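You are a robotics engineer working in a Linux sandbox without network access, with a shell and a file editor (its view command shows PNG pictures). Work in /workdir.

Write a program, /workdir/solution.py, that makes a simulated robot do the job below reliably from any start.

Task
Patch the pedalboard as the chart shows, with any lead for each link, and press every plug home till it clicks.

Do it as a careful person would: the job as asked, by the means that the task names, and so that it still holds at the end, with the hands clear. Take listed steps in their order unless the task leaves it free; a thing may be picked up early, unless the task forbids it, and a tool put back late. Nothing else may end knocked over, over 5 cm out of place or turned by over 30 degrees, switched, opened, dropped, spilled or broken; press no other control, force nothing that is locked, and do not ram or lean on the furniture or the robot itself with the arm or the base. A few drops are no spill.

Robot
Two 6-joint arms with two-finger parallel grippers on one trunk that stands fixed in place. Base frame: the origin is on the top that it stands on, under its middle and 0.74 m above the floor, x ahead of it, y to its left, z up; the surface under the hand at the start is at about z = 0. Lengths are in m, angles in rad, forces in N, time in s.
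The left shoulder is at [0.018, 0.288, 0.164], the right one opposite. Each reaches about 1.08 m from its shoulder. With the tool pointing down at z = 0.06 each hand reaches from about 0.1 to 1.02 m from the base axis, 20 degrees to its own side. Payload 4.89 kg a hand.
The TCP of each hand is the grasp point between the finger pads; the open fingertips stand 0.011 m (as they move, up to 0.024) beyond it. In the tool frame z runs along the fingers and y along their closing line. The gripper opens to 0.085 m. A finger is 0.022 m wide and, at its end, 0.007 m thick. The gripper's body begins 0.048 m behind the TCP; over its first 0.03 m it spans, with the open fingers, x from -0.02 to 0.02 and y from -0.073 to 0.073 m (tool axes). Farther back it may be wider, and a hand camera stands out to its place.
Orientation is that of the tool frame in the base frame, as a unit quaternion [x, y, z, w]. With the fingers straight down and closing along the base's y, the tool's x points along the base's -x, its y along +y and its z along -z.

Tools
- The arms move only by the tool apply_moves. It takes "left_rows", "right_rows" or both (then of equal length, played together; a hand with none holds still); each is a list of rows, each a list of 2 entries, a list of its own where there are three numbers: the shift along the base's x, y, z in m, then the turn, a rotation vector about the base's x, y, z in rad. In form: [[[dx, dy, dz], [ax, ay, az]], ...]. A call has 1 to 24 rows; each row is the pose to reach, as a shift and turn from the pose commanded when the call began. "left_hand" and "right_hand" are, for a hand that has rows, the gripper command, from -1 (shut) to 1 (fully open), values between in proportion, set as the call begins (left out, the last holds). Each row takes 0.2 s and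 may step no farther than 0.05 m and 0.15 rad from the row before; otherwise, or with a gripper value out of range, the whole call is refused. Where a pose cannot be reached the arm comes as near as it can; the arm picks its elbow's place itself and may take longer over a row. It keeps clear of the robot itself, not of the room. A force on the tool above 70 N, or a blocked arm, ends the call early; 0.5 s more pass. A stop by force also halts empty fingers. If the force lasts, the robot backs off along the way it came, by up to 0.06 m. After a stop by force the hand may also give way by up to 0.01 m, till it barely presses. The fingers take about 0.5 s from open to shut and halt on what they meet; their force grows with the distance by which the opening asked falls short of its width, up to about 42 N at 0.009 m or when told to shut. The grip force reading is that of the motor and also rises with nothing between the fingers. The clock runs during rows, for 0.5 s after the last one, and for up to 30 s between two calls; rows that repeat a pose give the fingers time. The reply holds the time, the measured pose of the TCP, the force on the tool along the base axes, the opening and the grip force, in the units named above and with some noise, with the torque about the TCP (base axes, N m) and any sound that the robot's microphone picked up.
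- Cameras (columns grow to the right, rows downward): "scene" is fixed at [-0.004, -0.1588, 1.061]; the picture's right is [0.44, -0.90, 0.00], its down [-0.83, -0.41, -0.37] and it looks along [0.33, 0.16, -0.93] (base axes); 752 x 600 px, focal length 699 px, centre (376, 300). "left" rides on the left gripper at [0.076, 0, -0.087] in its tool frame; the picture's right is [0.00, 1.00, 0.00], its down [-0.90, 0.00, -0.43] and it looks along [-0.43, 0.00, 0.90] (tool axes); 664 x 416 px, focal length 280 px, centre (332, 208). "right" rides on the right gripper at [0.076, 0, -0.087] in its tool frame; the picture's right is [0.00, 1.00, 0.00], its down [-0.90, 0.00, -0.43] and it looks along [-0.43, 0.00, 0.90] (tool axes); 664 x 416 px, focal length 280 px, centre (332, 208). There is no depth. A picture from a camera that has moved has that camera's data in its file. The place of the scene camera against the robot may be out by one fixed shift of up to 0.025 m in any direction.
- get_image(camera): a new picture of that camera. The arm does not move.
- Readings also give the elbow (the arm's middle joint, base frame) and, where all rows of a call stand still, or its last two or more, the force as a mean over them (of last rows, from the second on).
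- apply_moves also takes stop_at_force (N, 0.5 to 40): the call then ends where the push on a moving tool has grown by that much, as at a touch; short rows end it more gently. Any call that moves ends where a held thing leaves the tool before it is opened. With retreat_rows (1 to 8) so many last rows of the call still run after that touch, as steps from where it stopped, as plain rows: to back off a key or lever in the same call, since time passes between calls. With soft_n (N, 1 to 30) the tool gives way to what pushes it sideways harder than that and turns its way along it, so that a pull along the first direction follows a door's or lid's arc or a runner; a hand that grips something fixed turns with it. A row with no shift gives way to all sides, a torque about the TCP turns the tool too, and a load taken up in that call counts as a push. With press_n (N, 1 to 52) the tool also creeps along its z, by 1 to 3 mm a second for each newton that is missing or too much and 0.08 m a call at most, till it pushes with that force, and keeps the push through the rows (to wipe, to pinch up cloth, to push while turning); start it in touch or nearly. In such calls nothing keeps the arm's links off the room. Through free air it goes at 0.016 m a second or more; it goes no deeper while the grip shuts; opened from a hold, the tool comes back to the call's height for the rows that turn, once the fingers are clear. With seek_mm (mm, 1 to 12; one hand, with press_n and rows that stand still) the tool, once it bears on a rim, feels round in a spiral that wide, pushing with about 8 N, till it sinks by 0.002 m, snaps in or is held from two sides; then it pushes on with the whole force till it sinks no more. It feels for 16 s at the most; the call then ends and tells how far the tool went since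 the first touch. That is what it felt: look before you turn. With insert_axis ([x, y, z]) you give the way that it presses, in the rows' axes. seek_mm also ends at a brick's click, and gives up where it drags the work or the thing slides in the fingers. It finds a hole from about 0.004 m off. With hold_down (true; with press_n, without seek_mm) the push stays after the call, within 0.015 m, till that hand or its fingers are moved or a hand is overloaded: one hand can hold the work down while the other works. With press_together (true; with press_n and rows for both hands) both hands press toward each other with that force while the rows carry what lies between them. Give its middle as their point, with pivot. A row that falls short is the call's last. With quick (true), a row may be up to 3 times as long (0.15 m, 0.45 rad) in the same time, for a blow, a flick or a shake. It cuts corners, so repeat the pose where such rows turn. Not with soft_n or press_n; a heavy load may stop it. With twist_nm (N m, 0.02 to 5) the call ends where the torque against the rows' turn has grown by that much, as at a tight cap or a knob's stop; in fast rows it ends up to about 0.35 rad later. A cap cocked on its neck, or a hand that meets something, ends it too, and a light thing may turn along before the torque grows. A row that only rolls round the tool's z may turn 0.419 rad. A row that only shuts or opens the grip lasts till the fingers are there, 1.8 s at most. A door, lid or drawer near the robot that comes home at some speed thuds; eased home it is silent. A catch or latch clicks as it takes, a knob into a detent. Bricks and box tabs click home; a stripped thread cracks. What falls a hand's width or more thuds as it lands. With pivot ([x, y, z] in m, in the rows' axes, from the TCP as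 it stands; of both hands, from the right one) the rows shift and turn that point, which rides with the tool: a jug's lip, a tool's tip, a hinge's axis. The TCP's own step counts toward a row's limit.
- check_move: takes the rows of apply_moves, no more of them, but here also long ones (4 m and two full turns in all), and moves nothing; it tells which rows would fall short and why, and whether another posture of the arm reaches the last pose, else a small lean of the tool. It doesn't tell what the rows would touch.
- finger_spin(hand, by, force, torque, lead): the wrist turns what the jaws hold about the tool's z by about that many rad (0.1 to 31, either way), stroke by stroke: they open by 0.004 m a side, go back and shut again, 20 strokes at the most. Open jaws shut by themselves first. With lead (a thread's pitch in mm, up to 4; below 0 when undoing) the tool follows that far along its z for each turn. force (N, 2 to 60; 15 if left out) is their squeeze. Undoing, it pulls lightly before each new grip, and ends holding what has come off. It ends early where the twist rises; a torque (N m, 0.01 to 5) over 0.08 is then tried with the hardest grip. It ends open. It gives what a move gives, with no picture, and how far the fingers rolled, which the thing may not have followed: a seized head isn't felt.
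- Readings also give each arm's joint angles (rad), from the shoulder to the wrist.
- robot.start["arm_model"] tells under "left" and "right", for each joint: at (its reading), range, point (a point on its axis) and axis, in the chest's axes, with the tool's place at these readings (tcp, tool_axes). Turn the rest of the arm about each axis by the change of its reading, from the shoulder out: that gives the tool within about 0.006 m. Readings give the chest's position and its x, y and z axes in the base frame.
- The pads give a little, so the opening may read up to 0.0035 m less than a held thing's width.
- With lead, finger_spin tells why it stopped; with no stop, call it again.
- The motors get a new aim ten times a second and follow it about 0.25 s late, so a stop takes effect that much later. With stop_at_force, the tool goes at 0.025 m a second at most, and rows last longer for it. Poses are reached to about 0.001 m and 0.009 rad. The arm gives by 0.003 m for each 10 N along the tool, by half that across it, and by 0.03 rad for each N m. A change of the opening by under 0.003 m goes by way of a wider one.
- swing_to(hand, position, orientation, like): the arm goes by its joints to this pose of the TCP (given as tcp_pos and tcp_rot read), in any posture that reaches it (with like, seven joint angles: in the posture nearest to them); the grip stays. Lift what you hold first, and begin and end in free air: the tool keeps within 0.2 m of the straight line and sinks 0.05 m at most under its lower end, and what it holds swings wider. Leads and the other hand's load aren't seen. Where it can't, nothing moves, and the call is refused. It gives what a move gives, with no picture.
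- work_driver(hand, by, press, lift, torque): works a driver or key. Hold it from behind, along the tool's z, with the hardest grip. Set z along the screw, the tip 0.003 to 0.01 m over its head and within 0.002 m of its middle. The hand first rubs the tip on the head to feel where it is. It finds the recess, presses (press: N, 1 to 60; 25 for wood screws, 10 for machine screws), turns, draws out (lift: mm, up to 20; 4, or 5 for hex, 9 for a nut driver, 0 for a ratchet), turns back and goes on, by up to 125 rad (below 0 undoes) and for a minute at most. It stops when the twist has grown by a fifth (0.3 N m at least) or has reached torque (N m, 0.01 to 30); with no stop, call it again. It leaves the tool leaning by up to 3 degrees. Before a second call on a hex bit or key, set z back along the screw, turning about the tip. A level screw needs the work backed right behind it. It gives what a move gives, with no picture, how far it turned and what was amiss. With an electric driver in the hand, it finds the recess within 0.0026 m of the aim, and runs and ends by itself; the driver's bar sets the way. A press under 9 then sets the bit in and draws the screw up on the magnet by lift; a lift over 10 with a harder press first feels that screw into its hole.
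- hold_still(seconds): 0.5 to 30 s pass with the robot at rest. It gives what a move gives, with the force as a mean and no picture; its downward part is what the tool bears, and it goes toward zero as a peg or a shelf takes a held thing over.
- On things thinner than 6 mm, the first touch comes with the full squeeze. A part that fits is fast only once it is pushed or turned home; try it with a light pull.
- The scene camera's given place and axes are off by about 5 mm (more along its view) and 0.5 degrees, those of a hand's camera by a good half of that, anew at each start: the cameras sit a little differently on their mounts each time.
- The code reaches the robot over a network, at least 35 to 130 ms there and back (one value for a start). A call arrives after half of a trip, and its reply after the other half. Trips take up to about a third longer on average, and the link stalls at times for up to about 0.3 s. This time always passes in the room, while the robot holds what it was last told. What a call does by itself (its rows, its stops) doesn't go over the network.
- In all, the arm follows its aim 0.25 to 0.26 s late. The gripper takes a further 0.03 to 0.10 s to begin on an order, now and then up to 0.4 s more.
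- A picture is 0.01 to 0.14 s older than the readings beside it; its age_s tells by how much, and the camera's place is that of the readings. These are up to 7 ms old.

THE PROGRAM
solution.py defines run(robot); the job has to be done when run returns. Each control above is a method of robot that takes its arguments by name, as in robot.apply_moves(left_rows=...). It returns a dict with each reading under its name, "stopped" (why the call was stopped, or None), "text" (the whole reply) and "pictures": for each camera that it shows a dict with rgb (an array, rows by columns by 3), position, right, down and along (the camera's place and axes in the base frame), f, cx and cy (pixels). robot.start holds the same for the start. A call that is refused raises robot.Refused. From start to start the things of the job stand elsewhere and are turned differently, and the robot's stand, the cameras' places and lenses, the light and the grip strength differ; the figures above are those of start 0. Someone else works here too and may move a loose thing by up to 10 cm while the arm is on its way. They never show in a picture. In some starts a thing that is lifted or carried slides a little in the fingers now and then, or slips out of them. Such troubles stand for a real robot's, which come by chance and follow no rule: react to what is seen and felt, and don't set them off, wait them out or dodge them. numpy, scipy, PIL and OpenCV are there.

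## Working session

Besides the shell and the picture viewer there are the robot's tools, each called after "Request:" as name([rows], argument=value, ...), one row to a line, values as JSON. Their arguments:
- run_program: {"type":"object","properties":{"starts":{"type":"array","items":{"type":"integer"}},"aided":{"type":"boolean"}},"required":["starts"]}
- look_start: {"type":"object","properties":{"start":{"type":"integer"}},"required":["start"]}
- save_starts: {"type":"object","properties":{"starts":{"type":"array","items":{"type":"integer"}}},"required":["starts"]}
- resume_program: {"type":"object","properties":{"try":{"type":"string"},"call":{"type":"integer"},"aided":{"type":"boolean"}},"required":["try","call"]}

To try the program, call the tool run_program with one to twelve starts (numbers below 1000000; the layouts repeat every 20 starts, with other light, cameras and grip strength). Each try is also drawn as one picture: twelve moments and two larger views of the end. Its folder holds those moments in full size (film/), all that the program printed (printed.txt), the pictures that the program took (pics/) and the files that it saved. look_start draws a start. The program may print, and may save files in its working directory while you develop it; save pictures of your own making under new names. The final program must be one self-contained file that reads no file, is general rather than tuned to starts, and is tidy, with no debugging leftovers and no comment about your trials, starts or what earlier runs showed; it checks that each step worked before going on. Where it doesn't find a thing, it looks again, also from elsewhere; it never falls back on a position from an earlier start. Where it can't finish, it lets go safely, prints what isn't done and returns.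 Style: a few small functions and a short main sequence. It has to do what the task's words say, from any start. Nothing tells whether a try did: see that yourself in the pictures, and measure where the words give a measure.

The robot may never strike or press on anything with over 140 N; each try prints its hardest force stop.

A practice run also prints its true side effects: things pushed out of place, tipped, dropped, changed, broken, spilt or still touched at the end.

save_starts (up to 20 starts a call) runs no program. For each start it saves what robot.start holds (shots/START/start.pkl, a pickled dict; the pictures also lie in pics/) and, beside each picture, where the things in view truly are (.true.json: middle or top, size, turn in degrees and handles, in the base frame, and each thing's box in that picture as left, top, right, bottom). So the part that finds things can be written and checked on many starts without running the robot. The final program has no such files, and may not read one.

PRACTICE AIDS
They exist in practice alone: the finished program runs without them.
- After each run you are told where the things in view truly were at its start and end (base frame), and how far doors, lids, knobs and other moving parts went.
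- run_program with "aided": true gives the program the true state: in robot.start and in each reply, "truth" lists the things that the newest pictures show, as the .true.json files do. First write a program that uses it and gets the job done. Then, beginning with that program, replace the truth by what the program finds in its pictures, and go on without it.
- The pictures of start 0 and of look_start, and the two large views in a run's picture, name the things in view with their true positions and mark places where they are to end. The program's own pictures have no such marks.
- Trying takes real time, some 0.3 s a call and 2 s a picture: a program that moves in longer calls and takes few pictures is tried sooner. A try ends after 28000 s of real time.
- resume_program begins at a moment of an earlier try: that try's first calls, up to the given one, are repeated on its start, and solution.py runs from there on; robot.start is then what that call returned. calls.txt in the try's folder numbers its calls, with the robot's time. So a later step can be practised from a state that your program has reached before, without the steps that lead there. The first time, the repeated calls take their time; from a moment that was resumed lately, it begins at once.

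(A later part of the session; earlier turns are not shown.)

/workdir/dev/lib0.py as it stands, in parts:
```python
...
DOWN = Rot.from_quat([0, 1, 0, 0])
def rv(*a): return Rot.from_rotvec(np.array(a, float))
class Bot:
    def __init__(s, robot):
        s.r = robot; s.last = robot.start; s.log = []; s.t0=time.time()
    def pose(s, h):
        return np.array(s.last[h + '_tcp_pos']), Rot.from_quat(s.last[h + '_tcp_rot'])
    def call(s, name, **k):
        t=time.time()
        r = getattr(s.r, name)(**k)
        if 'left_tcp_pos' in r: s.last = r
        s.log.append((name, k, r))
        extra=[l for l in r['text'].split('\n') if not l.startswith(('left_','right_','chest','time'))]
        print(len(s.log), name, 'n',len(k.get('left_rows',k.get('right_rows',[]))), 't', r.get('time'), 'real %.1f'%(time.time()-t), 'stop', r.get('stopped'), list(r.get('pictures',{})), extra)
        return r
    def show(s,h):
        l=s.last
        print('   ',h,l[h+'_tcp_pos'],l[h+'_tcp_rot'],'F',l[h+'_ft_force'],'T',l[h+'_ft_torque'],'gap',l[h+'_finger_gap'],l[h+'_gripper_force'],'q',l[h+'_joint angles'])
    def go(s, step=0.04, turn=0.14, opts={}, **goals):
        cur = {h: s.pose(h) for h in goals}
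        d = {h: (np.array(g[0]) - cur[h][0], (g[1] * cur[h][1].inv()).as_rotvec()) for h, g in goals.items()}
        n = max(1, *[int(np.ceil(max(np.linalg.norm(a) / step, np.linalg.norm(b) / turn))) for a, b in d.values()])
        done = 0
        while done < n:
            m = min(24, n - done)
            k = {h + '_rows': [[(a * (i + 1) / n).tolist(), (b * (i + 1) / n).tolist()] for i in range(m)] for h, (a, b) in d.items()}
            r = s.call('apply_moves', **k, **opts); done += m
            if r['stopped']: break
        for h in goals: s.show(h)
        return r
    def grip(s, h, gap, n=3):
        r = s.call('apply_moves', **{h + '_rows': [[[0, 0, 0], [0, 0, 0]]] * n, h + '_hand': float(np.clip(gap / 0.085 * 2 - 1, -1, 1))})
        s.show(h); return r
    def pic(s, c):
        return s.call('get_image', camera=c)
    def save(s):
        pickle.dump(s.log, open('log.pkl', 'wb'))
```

Request:
run_program(starts=[4], aided=true)

```text
start 4: the program ran to its end; ended at 17 s after 15 calls; force stops 0; side effects: none; picture: runs/003_start4/film.png
truly, at the start (base frame, m): red patch lead middle [0.507, 0.377, 0.003]; red jack plug middle [0.386, 0.367, 0.007], turned -75.0 degrees; red jack plug middle [0.398, 0.325, 0.007], turned -75.0 degrees; yellow patch lead middle [0.372, 0.231, 0.003]; yellow jack plug middle [0.268, 0.293, 0.007], turned -110.0 degrees; yellow jack plug middle [0.252, 0.252, 0.007], turned -110.0 degrees; purple patch lead middle [0.392, -0.296, 0.003]; purple jack plug middle [0.277, -0.263, 0.007], turned -98.0 degrees; purple jack plug middle [0.271, -0.306, 0.007], turned -98.0 degrees; grey patch lead middle [0.483, -0.369, 0.003]; grey jack plug middle [0.369, -0.327, 0.007], turned -99.0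 degrees; grey jack plug middle [0.362, -0.371, 0.007], turned -99.0 degrees; pink patch lead middle [0.38, -0.436, 0.003]; pink jack plug middle [0.259, -0.426, 0.007], turned -84.0 degrees; pink jack plug middle [0.264, -0.47, 0.007], turned -84.0 degrees; patch chart middle [0.592, -0.011, 0.133], turned -100.0 degrees
truly, at the end (base frame, m): red patch lead middle [0.507, 0.377, 0.003]; red jack plug middle [0.386, 0.367, 0.007], turned -75.0 degrees; red jack plug middle [0.398, 0.325, 0.007], turned -75.0 degrees; yellow patch lead middle [0.372, 0.231, 0.003]; yellow jack plug middle [0.268, 0.293, 0.007], turned -110.0 degrees; yellow jack plug middle [0.252, 0.252, 0.007], turned -110.0 degrees; purple patch lead middle [0.392, -0.296, 0.003]; purple jack plug middle [0.277, -0.263, 0.007], turned -98.0 degrees; purple jack plug middle [0.271, -0.306, 0.007], turned -98.0 degrees; grey patch lead middle [0.483, -0.369, 0.003]; grey jack plug middle [0.369, -0.327, 0.007], turned -99.0 degrees; grey jack plug middle [0.362, -0.371, 0.007], turned -99.0 degrees; pink patch lead middle [0.38, -0.436, 0.003]; pink jack plug middle [0.259, -0.426, 0.007], turned -84.0 degrees; pink jack plug middle [0.264, -0.47, 0.007], turned -84.0 degrees; cream knob middle [0.29, 0.426, 0.008], turned -90.0 degrees
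07], 'size': [0.014, 0.014, 0.074], 'yaw': -75.0, 'tilt': 90, 'foot_top_z': [0.0, 0.014]}, {'name': 'yellow patch lead', 'centre': [0.372, 0.231, 0.003], 'corners': [[0.285, 0.24, 0.007], [0.434, 0.195, 0.002], [0.444, 0.224, 0.002], [0.3, 0.281, 0.007]], 'top_z': 0.007}, {'name': 'yellow jack plug', 'centre': [0.268, 0.293, 0.007], 'size': [0.014, 0.014, 0.074], 'yaw': -110.0, 'tilt': 90, 'foot_top_z': [0.0, 0.014]}, {'name': 'yellow jack plug', 'centre': [0.252, 0.252, 0.007], 'size': [0.014, 0.014, 0.074], 'yaw': -110.0, 'tilt': 90, 'foot_top_z': [0.0, 0.014]}, {'name': 'purple patch lead', 'centre': [0.392, -0.296, 0.003], 'corners': [[0.306, -0.311, 0.007], [0.461, -0.315, 0.002], [0.461, -0.28, 0.002], [0.311, -0.268, 0.007]], 'top_z': 0.007}, {'name': 'purple jack plug', 'centre': [0.277, -0.263, 0.007], 'size': [0.014, 0.014, 0.074], 'yaw': -98.0, 'tilt': 90, 'foot_top_z': [0.0, 0.014]}, {'name': 'purple jack plug', 'centre': [0.271, -0.306, 0.007], 'size': [0.014, 0.014, 0.074], 'yaw': -98.0, 'tilt': 90, 'foot_top_z': [0.0, 0.014]}, {'name': 'grey patch lead', 'centre': [0.483, -0.369, 0.003], 'corners': [[0.396, -0.377, 0.007], [0.543, -0.399, 0.002], [0.549, -0.36, 0.002], [0.404, -0.333, 0.007]], 'top_z': 0.007}, {'name': 'grey jack plug', 'centre': [0.369, -0.327, 0.007], 'size': [0.014, 0.014, 0.074], 'yaw': -99.0, 'tilt': 90, 'foot_top_z': [0.0, 0.014]}, {'name': 'grey jack plug', 'centre': [0.362, -0.371, 0.007], 'size': [0.014, 0.014, 0.074], 'yaw': -99.0, 'tilt': 90, 'foot_top_z': [0.0, 0.014]}, {'name': 'pink patch lead', 'centre': [0.38, -0.436, 0.003], 'corners': [[0.294, -0.423, 0.007], [0.299, -0.466, 0.007], [0.446, -0.449, 0.002], [0.441, -0.41, 0.002]], 'top_z': 0.007}, {'name': 'pink jack plug', 'centre': [0.259, -0.426, 0.007], 'size': [0.014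, 0.014, 0.074], 'yaw': -84.0, 'tilt': 90, 'foot_top_z': [0.0, 0.014]}, {'name': 'pink jack plug', 'centre': [0.264, -0.47, 0.007], 'size': [0.014, 0.014, 0.074], 'yaw': -84.0, 'tilt': 90, 'foot_top_z': [0.0, 0.014]}, {'name': 'cream knob', 'centre': [0.29, 0.426, 0.008], 'size': [0.02, 0.02, 0.016], 'yaw': -90.0, 'tilt': 0, 'foot_top_z': [0.0, 0.016]}]
14 apply_moves n 2 t 17.3 real 0.5 stop None [] ["left joints allow a turn about the tool's z of: [2.967, -2.967]"]
    left [0.2775, 0.2789, 0.0394] [0.001, 1.0, 0.003, -0.001] F [-0.1, -0.7, 0.2] T [0.01, 0.01, 0.0] gap 0.085 0.1 q [0.038, -0.367, 0.0, 2.73, 2.361, 1.576, 0.037]
15 get_image n 0 t None real 0.6 stop None ['left'] ['taken']
```

```bash
cd /workdir; ls -R runs/003_start4; cut -c1-330 runs/003_start4/printed.txt; cat runs/003_start4/calls.txt | cut -c1-200
```

```text
runs/003_start4:
calls.txt
film
film.png
log.pkl
pics
printed.txt
solution.py

runs/003_start4/film:
00_0s.png
01_0s.png
02_6s.png
03_6s.png
04_6s.png
05_6s.png
06_13s.png
07_13s.png
08_13s.png
09_13s.png
10_17s.png
11_17s.png

runs/003_start4/pics:
000_left.json
000_left.png
000_right.json
000_right.png
000_scene.json
000_scene.png
002_left.json
002_left.png
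003_right.json
003_right.png
005_left.json
005_left.png
008_left.json
008_left.png
010_left.json
010_left.png
013_left.json
013_left.png
015_left.json
015_left.png
017_left.json
017_left.png
/workdir/runs/003_start4 ['.link', 'solution.py', 'printed.txt', 'pics'] True
['Refused', '_answer', '_n', 'start']
[{'name': 'red patch lead', 'centre': [0.507, 0.377, 0.003], 'corners': [[0.42, 0.376, 0.007], [0.431, 0.334, 0.007], [0.575, 0.374, 0.002], [0.568, 0.412, 0.002]], 'top_z': 0.007}, {'name': 'red jack plug', 'centre': [0.386, 0.367, 0.007], 'size': [0.014, 0.014, 0.074], 'yaw': -75.0, 'tilt': 90, 'foot_top_z': [0.0, 0.014]}, {'n
1 apply_moves n 8 t 2.4 real 1.2 stop None [] ["left joints allow a turn about the tool's z of: [2.967, -2.967]", "right joints allow a turn about the tool's z of: [2.967, -2.967]"]
    left [0.3594, 0.3019, 0.2993] [0.0, 1.0, -0.001, 0.001] F [0.2, -0.8, 0.5] T [-0.01, -0.01, 0.01] gap 0.085 0.2 q [-0.056, -0.489, 0.0, 2.056, 1.567, 1.569, -0.054]
    right [0.3595, -0.2996, 0.301] [-0.001, 1.0, 0.0, 0.001] F [-0.8, 0.2, 0.6] T [-0.01, 0.03, 0.02] gap 0.0851 0.0 q [-0.045, -0.485, 0.0, 2.049, 1.564, 1.571, -0.047]
2 get_image n 0 t None real 1.2 stop None ['left'] ['taken']
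3 get_image n 0 t None real 0.6 stop None ['right'] ['taken']
4 apply_moves n 6 t 4.3 real 0.9 stop None [] ["left joints allow a turn about the tool's z of: [3.491, -2.443]"]
    left [0.3587, 0.097, 0.2022] [0.0, 1.0, 0.003, 0.0] F [0.1, 0.3, 0.1] T [0.04, -0.01, 0.02] gap 0.085 0.1 q [0.517, -0.106, 0.0, 2.049, 1.939, 1.574, 0.518]
5 get_image n 0 t None real 0.7 stop None ['left'] ['taken']
6 apply_moves n 3 t 5.6 real 0.6 stop None [] ["left joints allow a turn about the tool's z of: [3.665, -2.269]"]
    left [0.3602, 0.0007, 0.1475] [0.0, 1.0, 0.003, -0.001] F [-0.2, 0.1, -0.4] T [0.01, 0.01, 0.03] gap 0.085 0.0 q [0.688, 0.14, 0.0, 1.951, 2.087, 1.574, 0.689]
7 get_image n 0 t None real 0.7 stop None ['left'] ['taken']
8 apply_moves n 11 t 8.5 real 1.4 stop None [] ["left joints allow a turn about the tool's z of: [5.236, -0.873]"]
    left [0.3614, 0.0011, 0.1505] [-0.681, 0.733, -0.003, 0.002] F [0.1, -0.1, 0.4] T [0.03, 0.0, -0.04] gap 0.085 0.1 q [0.686, 0.133, 0.0, 1.953, 2.091, 1.574, 2.185]
9 get_image n 0 t None real 0.8 stop None ['left'] ['taken']
10 apply_moves n 21 t 13.4 real 1.8 stop None [] ["left joints allow a turn about the tool's z of: [2.094, -3.84]"]
    left [0.3611, 0.0989, 0.1505] [0.644, 0.765, -0.002, -0.002] F [0.5, -0.1, -0.9] T [0.03, 0.02, -0.01] gap 0.085 0.0 q [0.506, -0.047, 0.0, 2.138, 2.087, 1.567, -0.894]
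11 get_image n 0 t None real 0.9 stop None ['left'] ['taken']
12 apply_moves n 10 t 16.0 real 1.0 stop None [] ["left joints allow a turn about the tool's z of: [2.967, -2.967]"]
    left [0.2802, 0.2791, 0.1004] [-0.001, 1.0, 0.0, 0.003] F [0.0, 0.0, -1.3] T [0.02, 0.0, 0.0] gap 0.085 0.1 q [0.031, -0.552, 0.0, 2.611, 2.065, 1.573, 0.033]
13 get_image n 0 t None real 0.7 stop None ['left'] ['taken']
dict_keys(['stopped', 'text', 'taken', 'truth', 'pictures']) taken [{'name': 'red patch lead', 'centre': [0.507, 0.377, 0.003], 'corners': [[0.42, 0.376, 0.007], [0.431, 0.334, 0.007], [0.575, 0.374, 0.002], [0.568, 0.412, 0.002]], 'top_z': 0.007}, {'name': 'red jack plug', 'centre': [0.386, 0.367, 0.007], 'size': [0.014, 0.014,
14 apply_moves n 2 t 17.3 real 0.5 stop None [] ["left joints allow a turn about the tool's z of: [2.967, -2.967]"]
    left [0.2775, 0.2789, 0.0394] [0.001, 1.0, 0.003, -0.001] F [-0.1, -0.7, 0.2] T [0.01, 0.01, 0.0] gap 0.085 0.1 q [0.038, -0.367, 0.0, 2.73, 2.361, 1.576, 0.037]
15 get_image n 0 t None real 0.6 stop None ['left'] ['taken']
1 2.4 s apply_moves
2 2.5 s get_image
3 2.5 s get_image
4 4.3 s apply_moves
5 4.4 s get_image
6 5.6 s apply_moves
7 5.7 s get_image
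8 8.5 s apply_moves
9 8.6 s get_image
10 13.4 s apply_moves
11 13.4 s get_image
12 16.0 s apply_moves
13 16.1 s get_image
14 17.3 s apply_moves
15 17.3 s get_image
```

View /workdir/runs/003_start4/film.png

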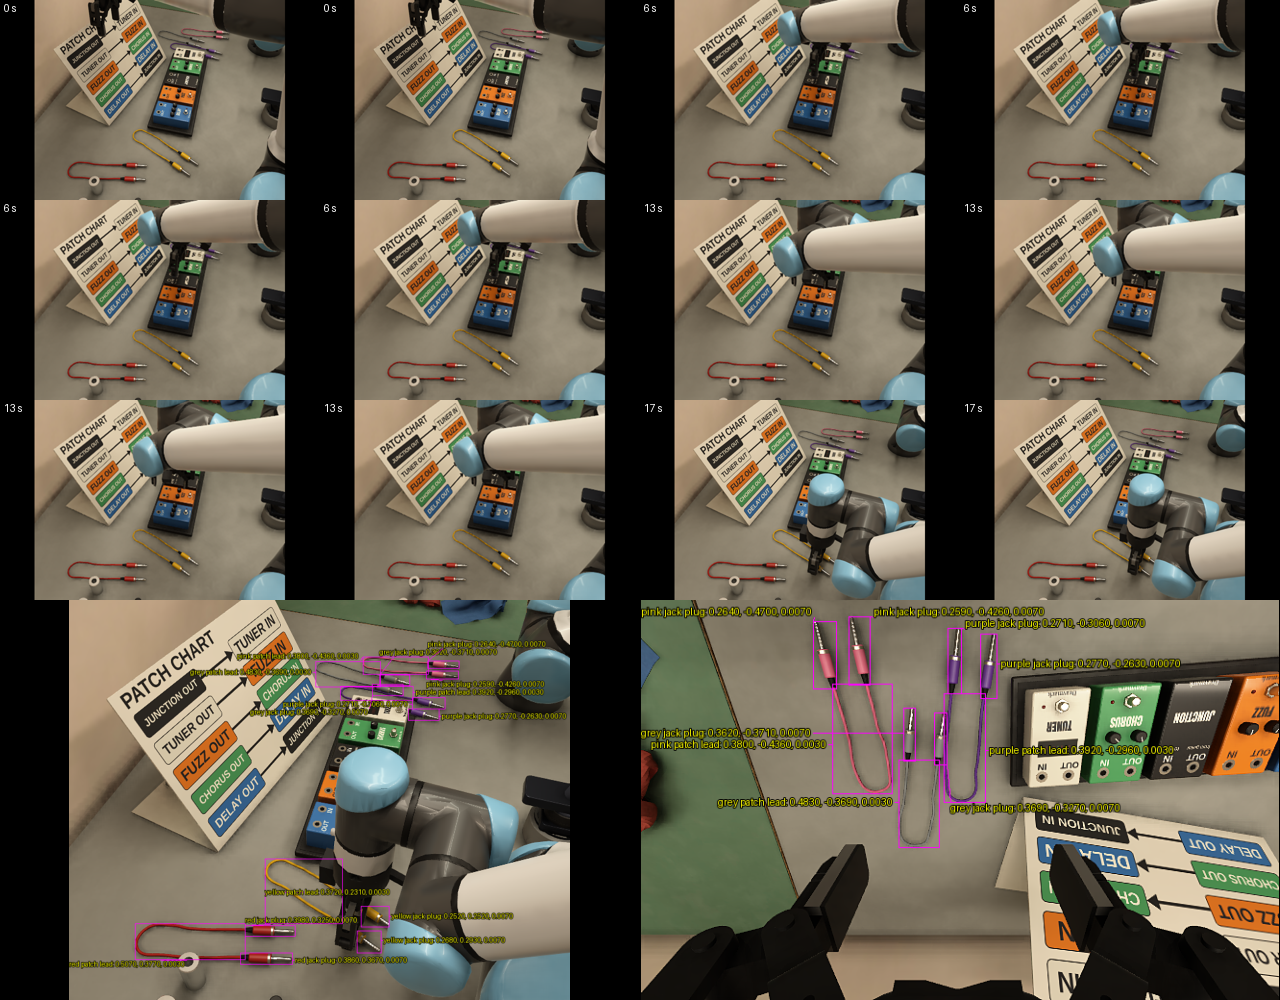

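```bash
cd /workdir; cat > dev/sheet.py <<'EOF'
import sys,glob
from PIL import Image, ImageDraw
def sheet(files,out,cols=2,scale=1.0,crop=None):
    ims=[Image.open(f).convert('RGB') for f in files]
    if crop: ims=[i.crop(crop) for i in ims]
    w=int(max(i.width for i in ims)*scale);h=int(max(i.height for i in ims)*scale)
    S=Image.new('RGB',(w*cols,h*((len(ims)+cols-1)//cols)))
    for k,i in enumerate(ims):
        i=i.resize((int(i.width*scale),int(i.height*scale)),Image.LANCZOS)
        ImageDraw.Draw(i).text((3,3),files[k].split('/')[-1],fill=(255,255,0))
        S.paste(i,(w*(k%cols),h*(k//cols)))
    S.save(out)
if __name__=='__main__':
    crop=None;a=sys.argv[3:]
    if ',' in a[0]: crop=tuple(map(int,a[0].split(',')));a=a[1:]
    sheet(a,'/workdir/dev/a.png',int(sys.argv[1]),float(sys.argv[2]),crop)
EOF
python dev/sheet.py 2 1 runs/003_start4/pics/0{02,05,08,10,15,17}_left.png
```

```text
(no output)
```

View /workdir/dev/a.png

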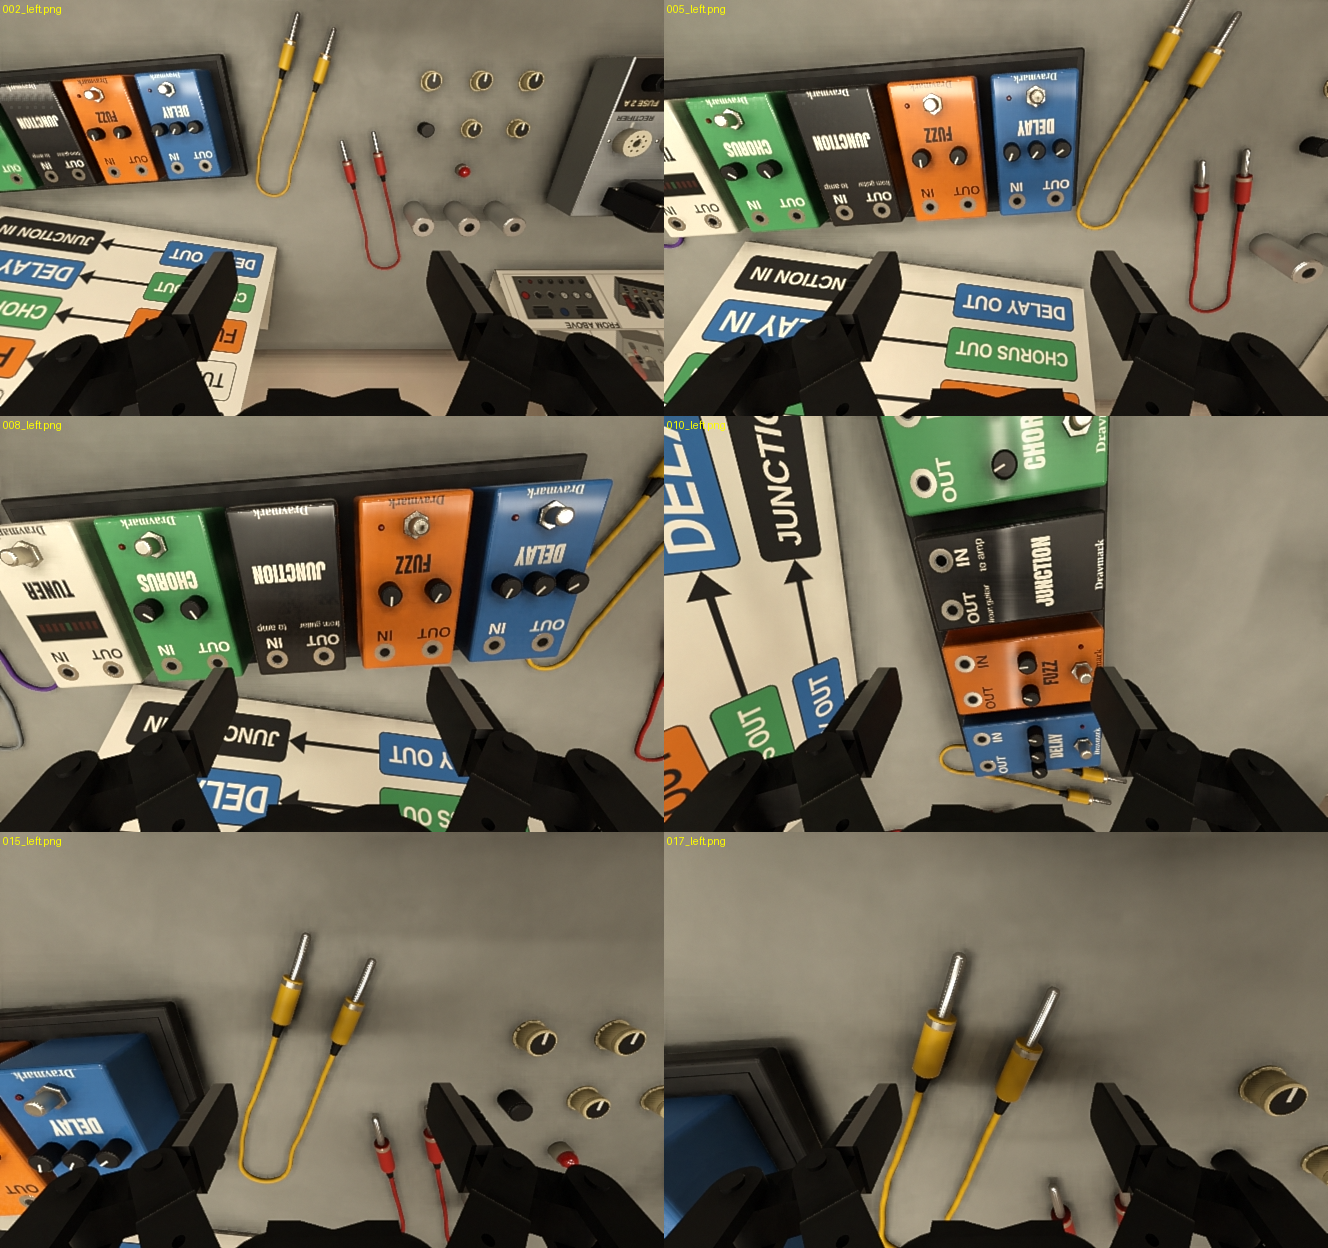

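```bash
cd /workdir; cat > dev/geo.py <<'EOF'
import json,numpy as np,cv2
from PIL import Image
np.set_printoptions(precision=4, suppress=True, linewidth=150)
def load(f):
    p=json.load(open(f.replace('.png','.json'))); p['rgb']=np.array(Image.open(f).convert('RGB')); return p
def ray(p,u,v):
    d=np.array(p['along'])+np.array(p['right'])*(u-p['cx'])/p['f']+np.array(p['down'])*(v-p['cy'])/p['f']; return np.array(p['position']),d/np.linalg.norm(d)
def proj(p,X):
    d=np.array(X)-p['position']; z=d@p['along']; return np.stack([p['cx']+p['f']*(d@p['right'])/z,p['cy']+p['f']*(d@p['down'])/z],-1)
def onz(p,u,v,z):
    o,d=ray(p,u,v); return o+d*(z-o[2])/d[2]
def tri(rs):
    A=sum(np.eye(3)-np.outer(d,d) for o,d in rs); b=sum((np.eye(3)-np.outer(d,d))@o for o,d in rs); return np.linalg.solve(A,b)
def ortho(p,x0,x1,y0,y1,z,res):
    xs=np.arange(x1,x0,-res); ys=np.arange(y1,y0,-res)
    X=np.stack([*np.meshgrid(xs,ys,indexing='ij'),np.full((len(xs),len(ys)),z)],-1)
    uv=proj(p,X).astype(np.float32)
    return cv2.remap(p['rgb'],uv[...,0],uv[...,1],cv2.INTER_CUBIC)
EOF
python - <<'EOF'
import sys; sys.path.insert(0,'dev')
from geo import *
P=[load(f'runs/003_start4/pics/{n:03d}_left.png') for n in (5,8,10,13)]
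print(tri([ray(P[0],307,204),ray(P[1],432,233),ray(P[2],309,284)]))
print(tri([ray(P[0],392,198),ray(P[1],542,226),ray(P[2],324,350)]))
print(tri([ray(P[0],133,215),ray(P[1],217,247),ray(P[2],259,67)]))
ims=[ortho(p,0.25,0.47,-0.22,0.22,0.058,0.0005) for p in P]
Image.fromarray(np.vstack([np.hstack(ims[:2]),np.hstack(ims[2:])])).save('dev/a.png')
EOF
```

```text
[0.3872 0.0745 0.0596]
[0.381  0.1504 0.0611]
[ 0.3973 -0.082   0.062 ]
```

View /workdir/dev/a.png

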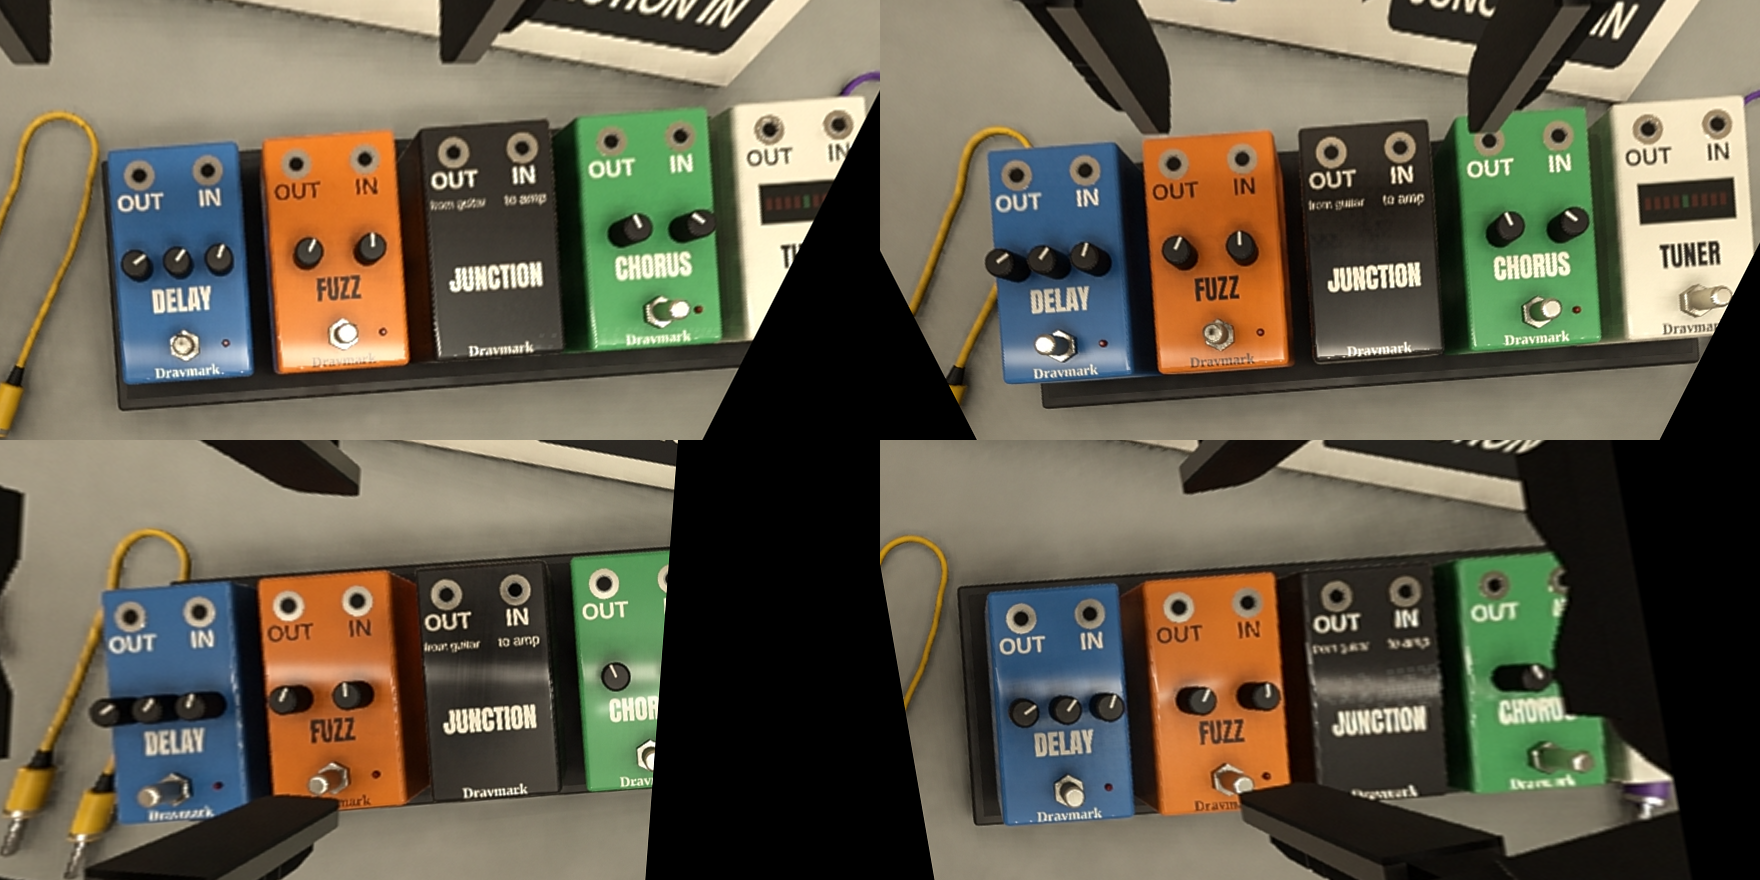

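```bash
cd /workdir; python - <<'EOF'
import re
s=open('dev/lib0.py').read()
s=s.replace("""        s.r = robot; s.last = robot.start; s.log = []; s.t0=time.time()
""","""        s.r = robot; s.last = robot.start; s.log = []; s.t0=time.time(); s.cmd={}
        for h in ('left','right'): s.cmd[h]=s.pose(h)
""").replace("cur = {h: s.pose(h) for h in goals}","cur = dict(s.cmd)").replace("""        for h in goals: s.show(h)
""","""        for h in goals:
            s.show(h); s.cmd[h] = s.pose(h) if r['stopped'] else (np.array(goals[h][0],float),goals[h][1])
""").replace("not l.startswith(('left_','right_','chest','time'))","not l.startswith(('left_','right_','chest','time','left joints','right joints'))").replace("print(len(s.log), name,","if name!='get_image': print(len(s.log), name,")
s+='''
def frame(z,x):
    z=np.array(z,float);z/=np.linalg.norm(z);x=np.array(x,float);x=x-z*(x@z);x/=np.linalg.norm(x)
    return Rot.from_matrix(np.stack([x,np.cross(z,x),z],1))
'''
open('dev/lib0.py','w').write(s)
import sys; sys.path.insert(0,'dev')
from geo import *
p=load('runs/003_start4/pics/017_left.png')
Image.fromarray(ortho(p,0.21,0.33,0.22,0.33,0.007,0.0002)).save('dev/b.png')
EOF
cat > dev/e1.py <<'EOF'
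def run(robot):
    b = Bot(robot)
    b.go(left=([0.36,0.3,0.3],DOWN), right=([0.36,-0.3,0.3],DOWN))
    a=np.radians(-20); d=np.array([np.cos(a),np.sin(a),0])
    c=np.array([0.268,0.293,0])+d*0.010
    R=rv(0,0,a)*DOWN
    b.grip('left',0.04)
    b.go(left=(c+[0,0,0.06],R))
    b.pic('left')
    b.go(left=(c+[0,0,0.0],R),opts=dict(stop_at_force=4))
    b.pic('left')
    b.go(left=(b.cmd['left'][0]+[0,0,0.006],R))
    b.grip('left',0,5)
    b.pic('left')
    b.go(left=(c+[0,0,0.1],R),step=0.02); b.pic('scene'); b.pic('left')
    b.go(left=(c+[0,0,0.25],R),step=0.02); b.pic('scene'); b.pic('left')
    b.go(left=(c+[0,0,0.45],R),step=0.02); b.pic('scene'); b.pic('left')
    b.go(left=([0.25,0.1,0.55],R),right=([0.25,-0.1,0.2],frame([0,1,0],[0,0,1])),step=0.02); b.pic('scene')
    for i in range(6):
        b.pic('right'); time.sleep(0.2)
    b.call('hold_still',seconds=3)
    for i in range(3):
        b.pic('right'); time.sleep(0.2)
    b.save()
EOF
cat dev/lib0.py dev/e1.py > solution.py
```

```text
(no output)
```

Request:
run_program(starts=[4])

```text
start 4: the program ran to its end; ended at 27 s after 30 calls; force stops 0; side effects: patch yellow a is still touched; picture: runs/004_start4/film.png
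truly, at the start (base frame, m): red patch lead middle [0.507, 0.377, 0.003]; red jack plug middle [0.386, 0.367, 0.007], turned -75.0 degrees; red jack plug middle [0.398, 0.325, 0.007], turned -75.0 degrees; yellow patch lead middle [0.372, 0.231, 0.003]; yellow jack plug middle [0.268, 0.293, 0.007], turned -110.0 degrees; yellow jack plug middle [0.252, 0.252, 0.007], turned -110.0 degrees; purple patch lead middle [0.392, -0.296, 0.003]; purple jack plug middle [0.277, -0.263, 0.007], turned -98.0 degrees; purple jack plug middle [0.271, -0.306, 0.007], turned -98.0 degrees; grey patch lead middle [0.483, -0.369, 0.003]; grey jack plug middle [0.369, -0.327, 0.007], turned -99.0 degrees; grey jack plug middle [0.362, -0.371, 0.007], turned -99.0 degrees; pink patch lead middle [0.38, -0.436, 0.003]; pink jack plug middle [0.259, -0.426, 0.007], turned -84.0 degrees; pink jack plug middle [0.264, -0.47, 0.007], turned -84.0 degrees; patch chart middle [0.592, -0.011, 0.133], turned -100.0 degrees
truly, at the end (base frame, m): red patch lead middle [0.507, 0.377, 0.003]; red jack plug middle [0.386, 0.367, 0.007], turned -75.0 degrees; red jack plug middle [0.398, 0.325, 0.007], turned -75.0 degrees; yellow patch lead middle [0.318, 0.084, 0.402]; yellow jack plug middle [0.241, 0.103, 0.551], turned -110.0 degrees; yellow jack plug middle [0.318, 0.071, 0.2], turned 63.0 degrees; purple patch lead middle [0.392, -0.296, 0.003]; purple jack plug middle [0.277, -0.263, 0.007], turned -98.0 degrees; purple jack plug middle [0.271, -0.306, 0.007], turned -98.0 degrees; grey patch lead middle [0.483, -0.369, 0.003]; grey jack plug middle [0.369, -0.327, 0.007], turned -99.0 degrees; grey jack plug middle [0.362, -0.371, 0.007], turned -99.0 degrees; pink patch lead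 middle [0.38, -0.436, 0.003]; pink jack plug middle [0.259, -0.426, 0.007], turned -84.0 degrees; pink jack plug middle [0.264, -0.47, 0.007], turned -84.0 degrees; pedalboard middle [0.348, -0.025, 0.039], turned -86.0 degrees
.3593, -0.2996, 0.3017] [0.0, 1.0, 0.0, 0.001] F [-0.6, 0.2, 0.6] T [-0.01, 0.04, 0.02] gap 0.0851 0.0 q [-0.047, -0.487, 0.0, 2.047, 1.562, 1.571, -0.047]
2 apply_moves n 3 t 3.9 real 0.7 stop None [] []
    left [0.36, 0.3016, 0.2992] [0.0, 1.0, 0.0, 0.0] F [-0.5, -0.1, -0.1] T [0.0, -0.02, -0.01] gap 0.0399 0.0 q [-0.054, -0.487, 0.0, 2.054, 1.567, 1.571, -0.052]
3 apply_moves n 7 t 5.9 real 1.0 stop None [] []
    left [0.2764, 0.2897, 0.0578] [0.171, 0.985, 0.001, -0.001] F [-0.2, 0.5, -0.5] T [0.0, -0.05, -0.02] gap 0.0399 0.0 q [-0.016, -0.473, 0.0, 2.71, 2.238, 1.573, -0.36]
5 apply_moves n 2 t 8.0 real 1.0 stop None [] ["left hand out of reach, approached as far as the arm can: row 2 (row 2: the arm would meet the robot's body; short by 0.027 m and 0.0 rad)"]
    left [0.2766, 0.2914, 0.0256] [0.175, 0.985, 0.001, 0.0] F [-0.1, -0.4, -0.3] T [-0.01, 0.01, 0.0] gap 0.0399 0.1 q [-0.023, -0.344, 0.0, 2.772, 2.428, 1.573, -0.375]
7 apply_moves n 1 t 8.8 real 0.4 stop None [] []
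    left [0.2762, 0.2914, 0.0311] [0.175, 0.985, 0.001, 0.0] F [0.6, -0.9, -0.1] T [-0.02, 0.0, 0.01] gap 0.0399 0.0 q [-0.024, -0.372, 0.0, 2.763, 2.391, 1.573, -0.375]
8 apply_moves n 5 t 10.6 real 1.2 stop None [] []
    left [0.2769, 0.2915, 0.0309] [0.175, 0.985, 0.001, 0.0] F [0.8, 0.4, -0.3] T [-0.04, 0.01, -0.03] gap 0.0133 43.4 q [-0.024, -0.368, 0.0, 2.763, 2.393, 1.573, -0.377]
10 apply_moves n 5 t 12.3 real 2.0 stop None [] []
    left [0.2757, 0.2887, 0.1267] [0.175, 0.985, 0.001, -0.001] F [0.2, -0.2, -0.2] T [-0.01, 0.01, 0.0] gap 0.0133 43.5 q [-0.01, -0.637, 0.0, 2.566, 1.927, 1.573, -0.363]
13 apply_moves n 8 t 14.6 real 2.5 stop None [] []
    left [0.2764, 0.288, 0.2775] [0.175, 0.985, 0.001, 0.0] F [0.4, 0.1, -0.8] T [-0.01, 0.03, 0.02] gap 0.0133 43.7 q [-0.007, -0.705, 0.0, 2.194, 1.491, 1.573, -0.36]
16 apply_moves n 10 t 17.4 real 3.3 stop None [] []
    left [0.2774, 0.2895, 0.4775] [0.175, 0.985, 0.001, 0.0] F [0.4, 0.1, 0.0] T [0.04, 0.03, 0.02] gap 0.0133 43.7 q [-0.014, -0.557, 0.0, 1.607, 1.051, 1.573, -0.367]
19 apply_moves n 15 t 21.1 real 4.4 stop None [] []
    left [0.2496, 0.0993, 0.5757] [0.175, 0.985, 0.001, -0.001] F [-0.2, 0.7, -0.1] T [0.0, 0.01, 0.0] gap 0.0133 43.6 q [0.67, -0.157, 0.0, 1.087, 0.929, 1.573, 0.318]
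    right [0.2498, -0.1011, 0.1994] [-0.5, -0.498, -0.5, 0.501] F [0.7, -0.8, -0.3] T [0.01, 0.03, -0.02] gap 0.0851 0.0 q [-0.33, -0.309, 0.0, 2.641, 0.752, 0.328, -0.005]
27 hold_still n 0 t 26.5 real 3.4 stop None [] []
```

View /workdir/dev/b.png

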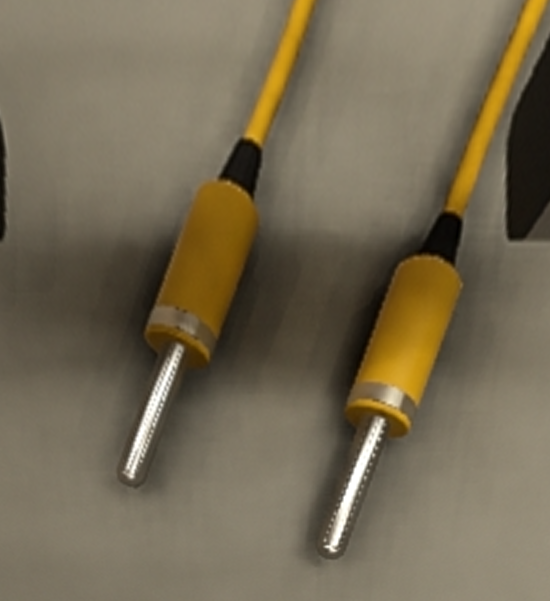

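```bash
cd /workdir; ls runs/004_start4/pics/*.png | tr '\n' ' '; python dev/sheet.py 3 0.75 $(ls runs/004_start4/pics/*.png | tail -n +5 | head -15)
```

```text
runs/004_start4/pics/000_left.png runs/004_start4/pics/000_right.png runs/004_start4/pics/000_scene.png runs/004_start4/pics/005_left.png runs/004_start4/pics/007_left.png runs/004_start4/pics/010_left.png runs/004_start4/pics/013_scene.png runs/004_start4/pics/014_left.png runs/004_start4/pics/016_scene.png runs/004_start4/pics/017_left.png runs/004_start4/pics/019_scene.png runs/004_start4/pics/020_left.png runs/004_start4/pics/022_scene.png runs/004_start4/pics/023_right.png runs/004_start4/pics/024_right.png runs/004_start4/pics/025_right.png runs/004_start4/pics/026_right.png runs/004_start4/pics/027_right.png runs/004_start4/pics/028_right.png runs/004_start4/pics/031_right.png runs/004_start4/pics/032_right.png runs/004_start4/pics/033_right.png 
```

View /workdir/dev/a.png

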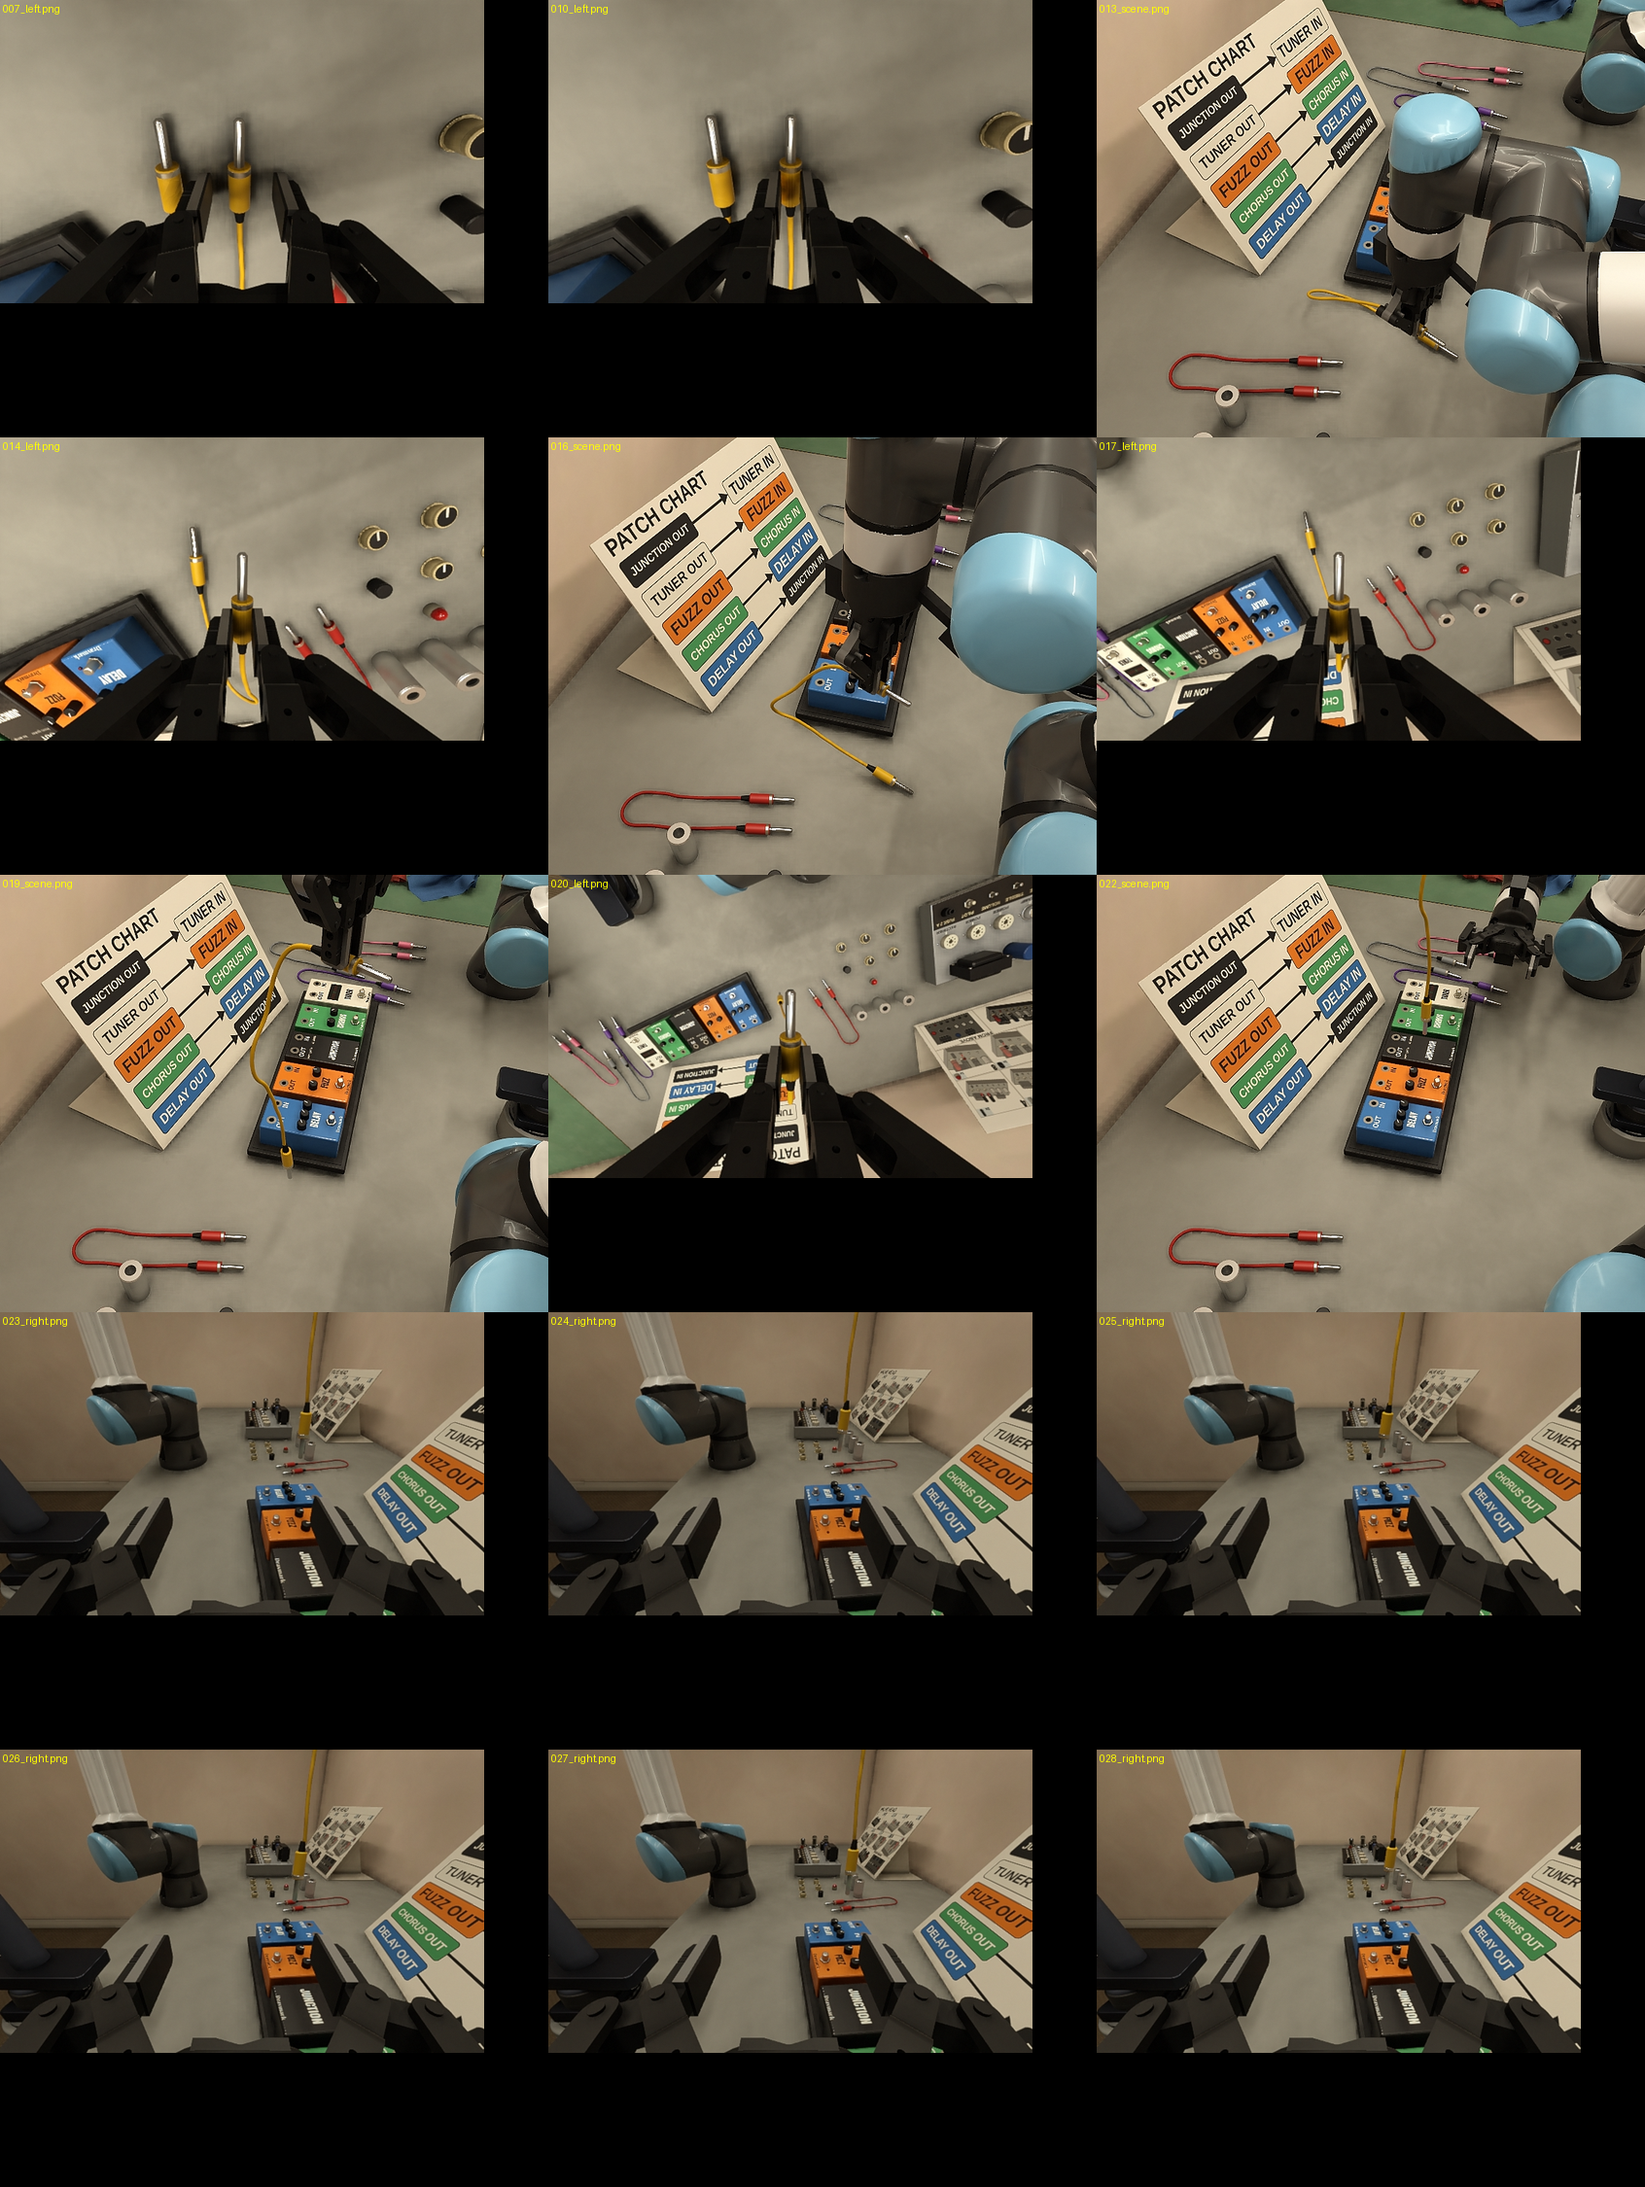

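```bash
cd /workdir; cat >> dev/lib0.py <<'EOF'
def tool(yaw,lean=0.0):
    return rv(0,0,np.radians(yaw))*rv(0,-np.radians(lean),0)*DOWN
def plugs(r,col):
    return [t for t in r.get('truth',[]) if t['name']==col+' jack plug']
EOF
cat > dev/e1.py <<'EOF'
def run(robot):
    b = Bot(robot)
    b.go(left=([0.36,0.3,0.3],DOWN), right=([0.3,-0.3,0.35],DOWN))
    a=np.radians(-20); d=np.array([np.cos(a),np.sin(a),0])
    c=np.array([0.268,0.293,0])+d*0.010
    R=tool(-20,-15)
    b.grip('left',0.035)
    z=R.apply([0,0,1])
    b.go(left=(c+[0,0,0.06]-z*0.02,R))
    b.go(left=(c+[0,0,-0.003]-z*0.02,R),opts=dict(stop_at_force=4))
    b.go(left=(b.cmd['left'][0]+[0,0,0.003],R))
    b.grip('left',0,3)
    b.go(left=([0.26,0.29,0.5],R),step=0.03)
    b.go(left=([0.25,0.07,0.66],tool(-90,0)),right=([0.25,-0.04,0.30],tool(90,30)),step=0.02)
    for i in range(4):
        r=b.pic('right'); print(plugs(r,'yellow'))
    for i in range(60):
        r=robot.hold_still(seconds=0.5); print(r['time'],[(t['centre'],t.get('yaw'),t.get('tilt')) for t in plugs(r,'yellow')])
    b.pic('right');b.pic('left');b.pic('scene')
    b.save()
EOF
cat dev/lib0.py dev/e1.py > solution.py
```

```text
(no output)
```

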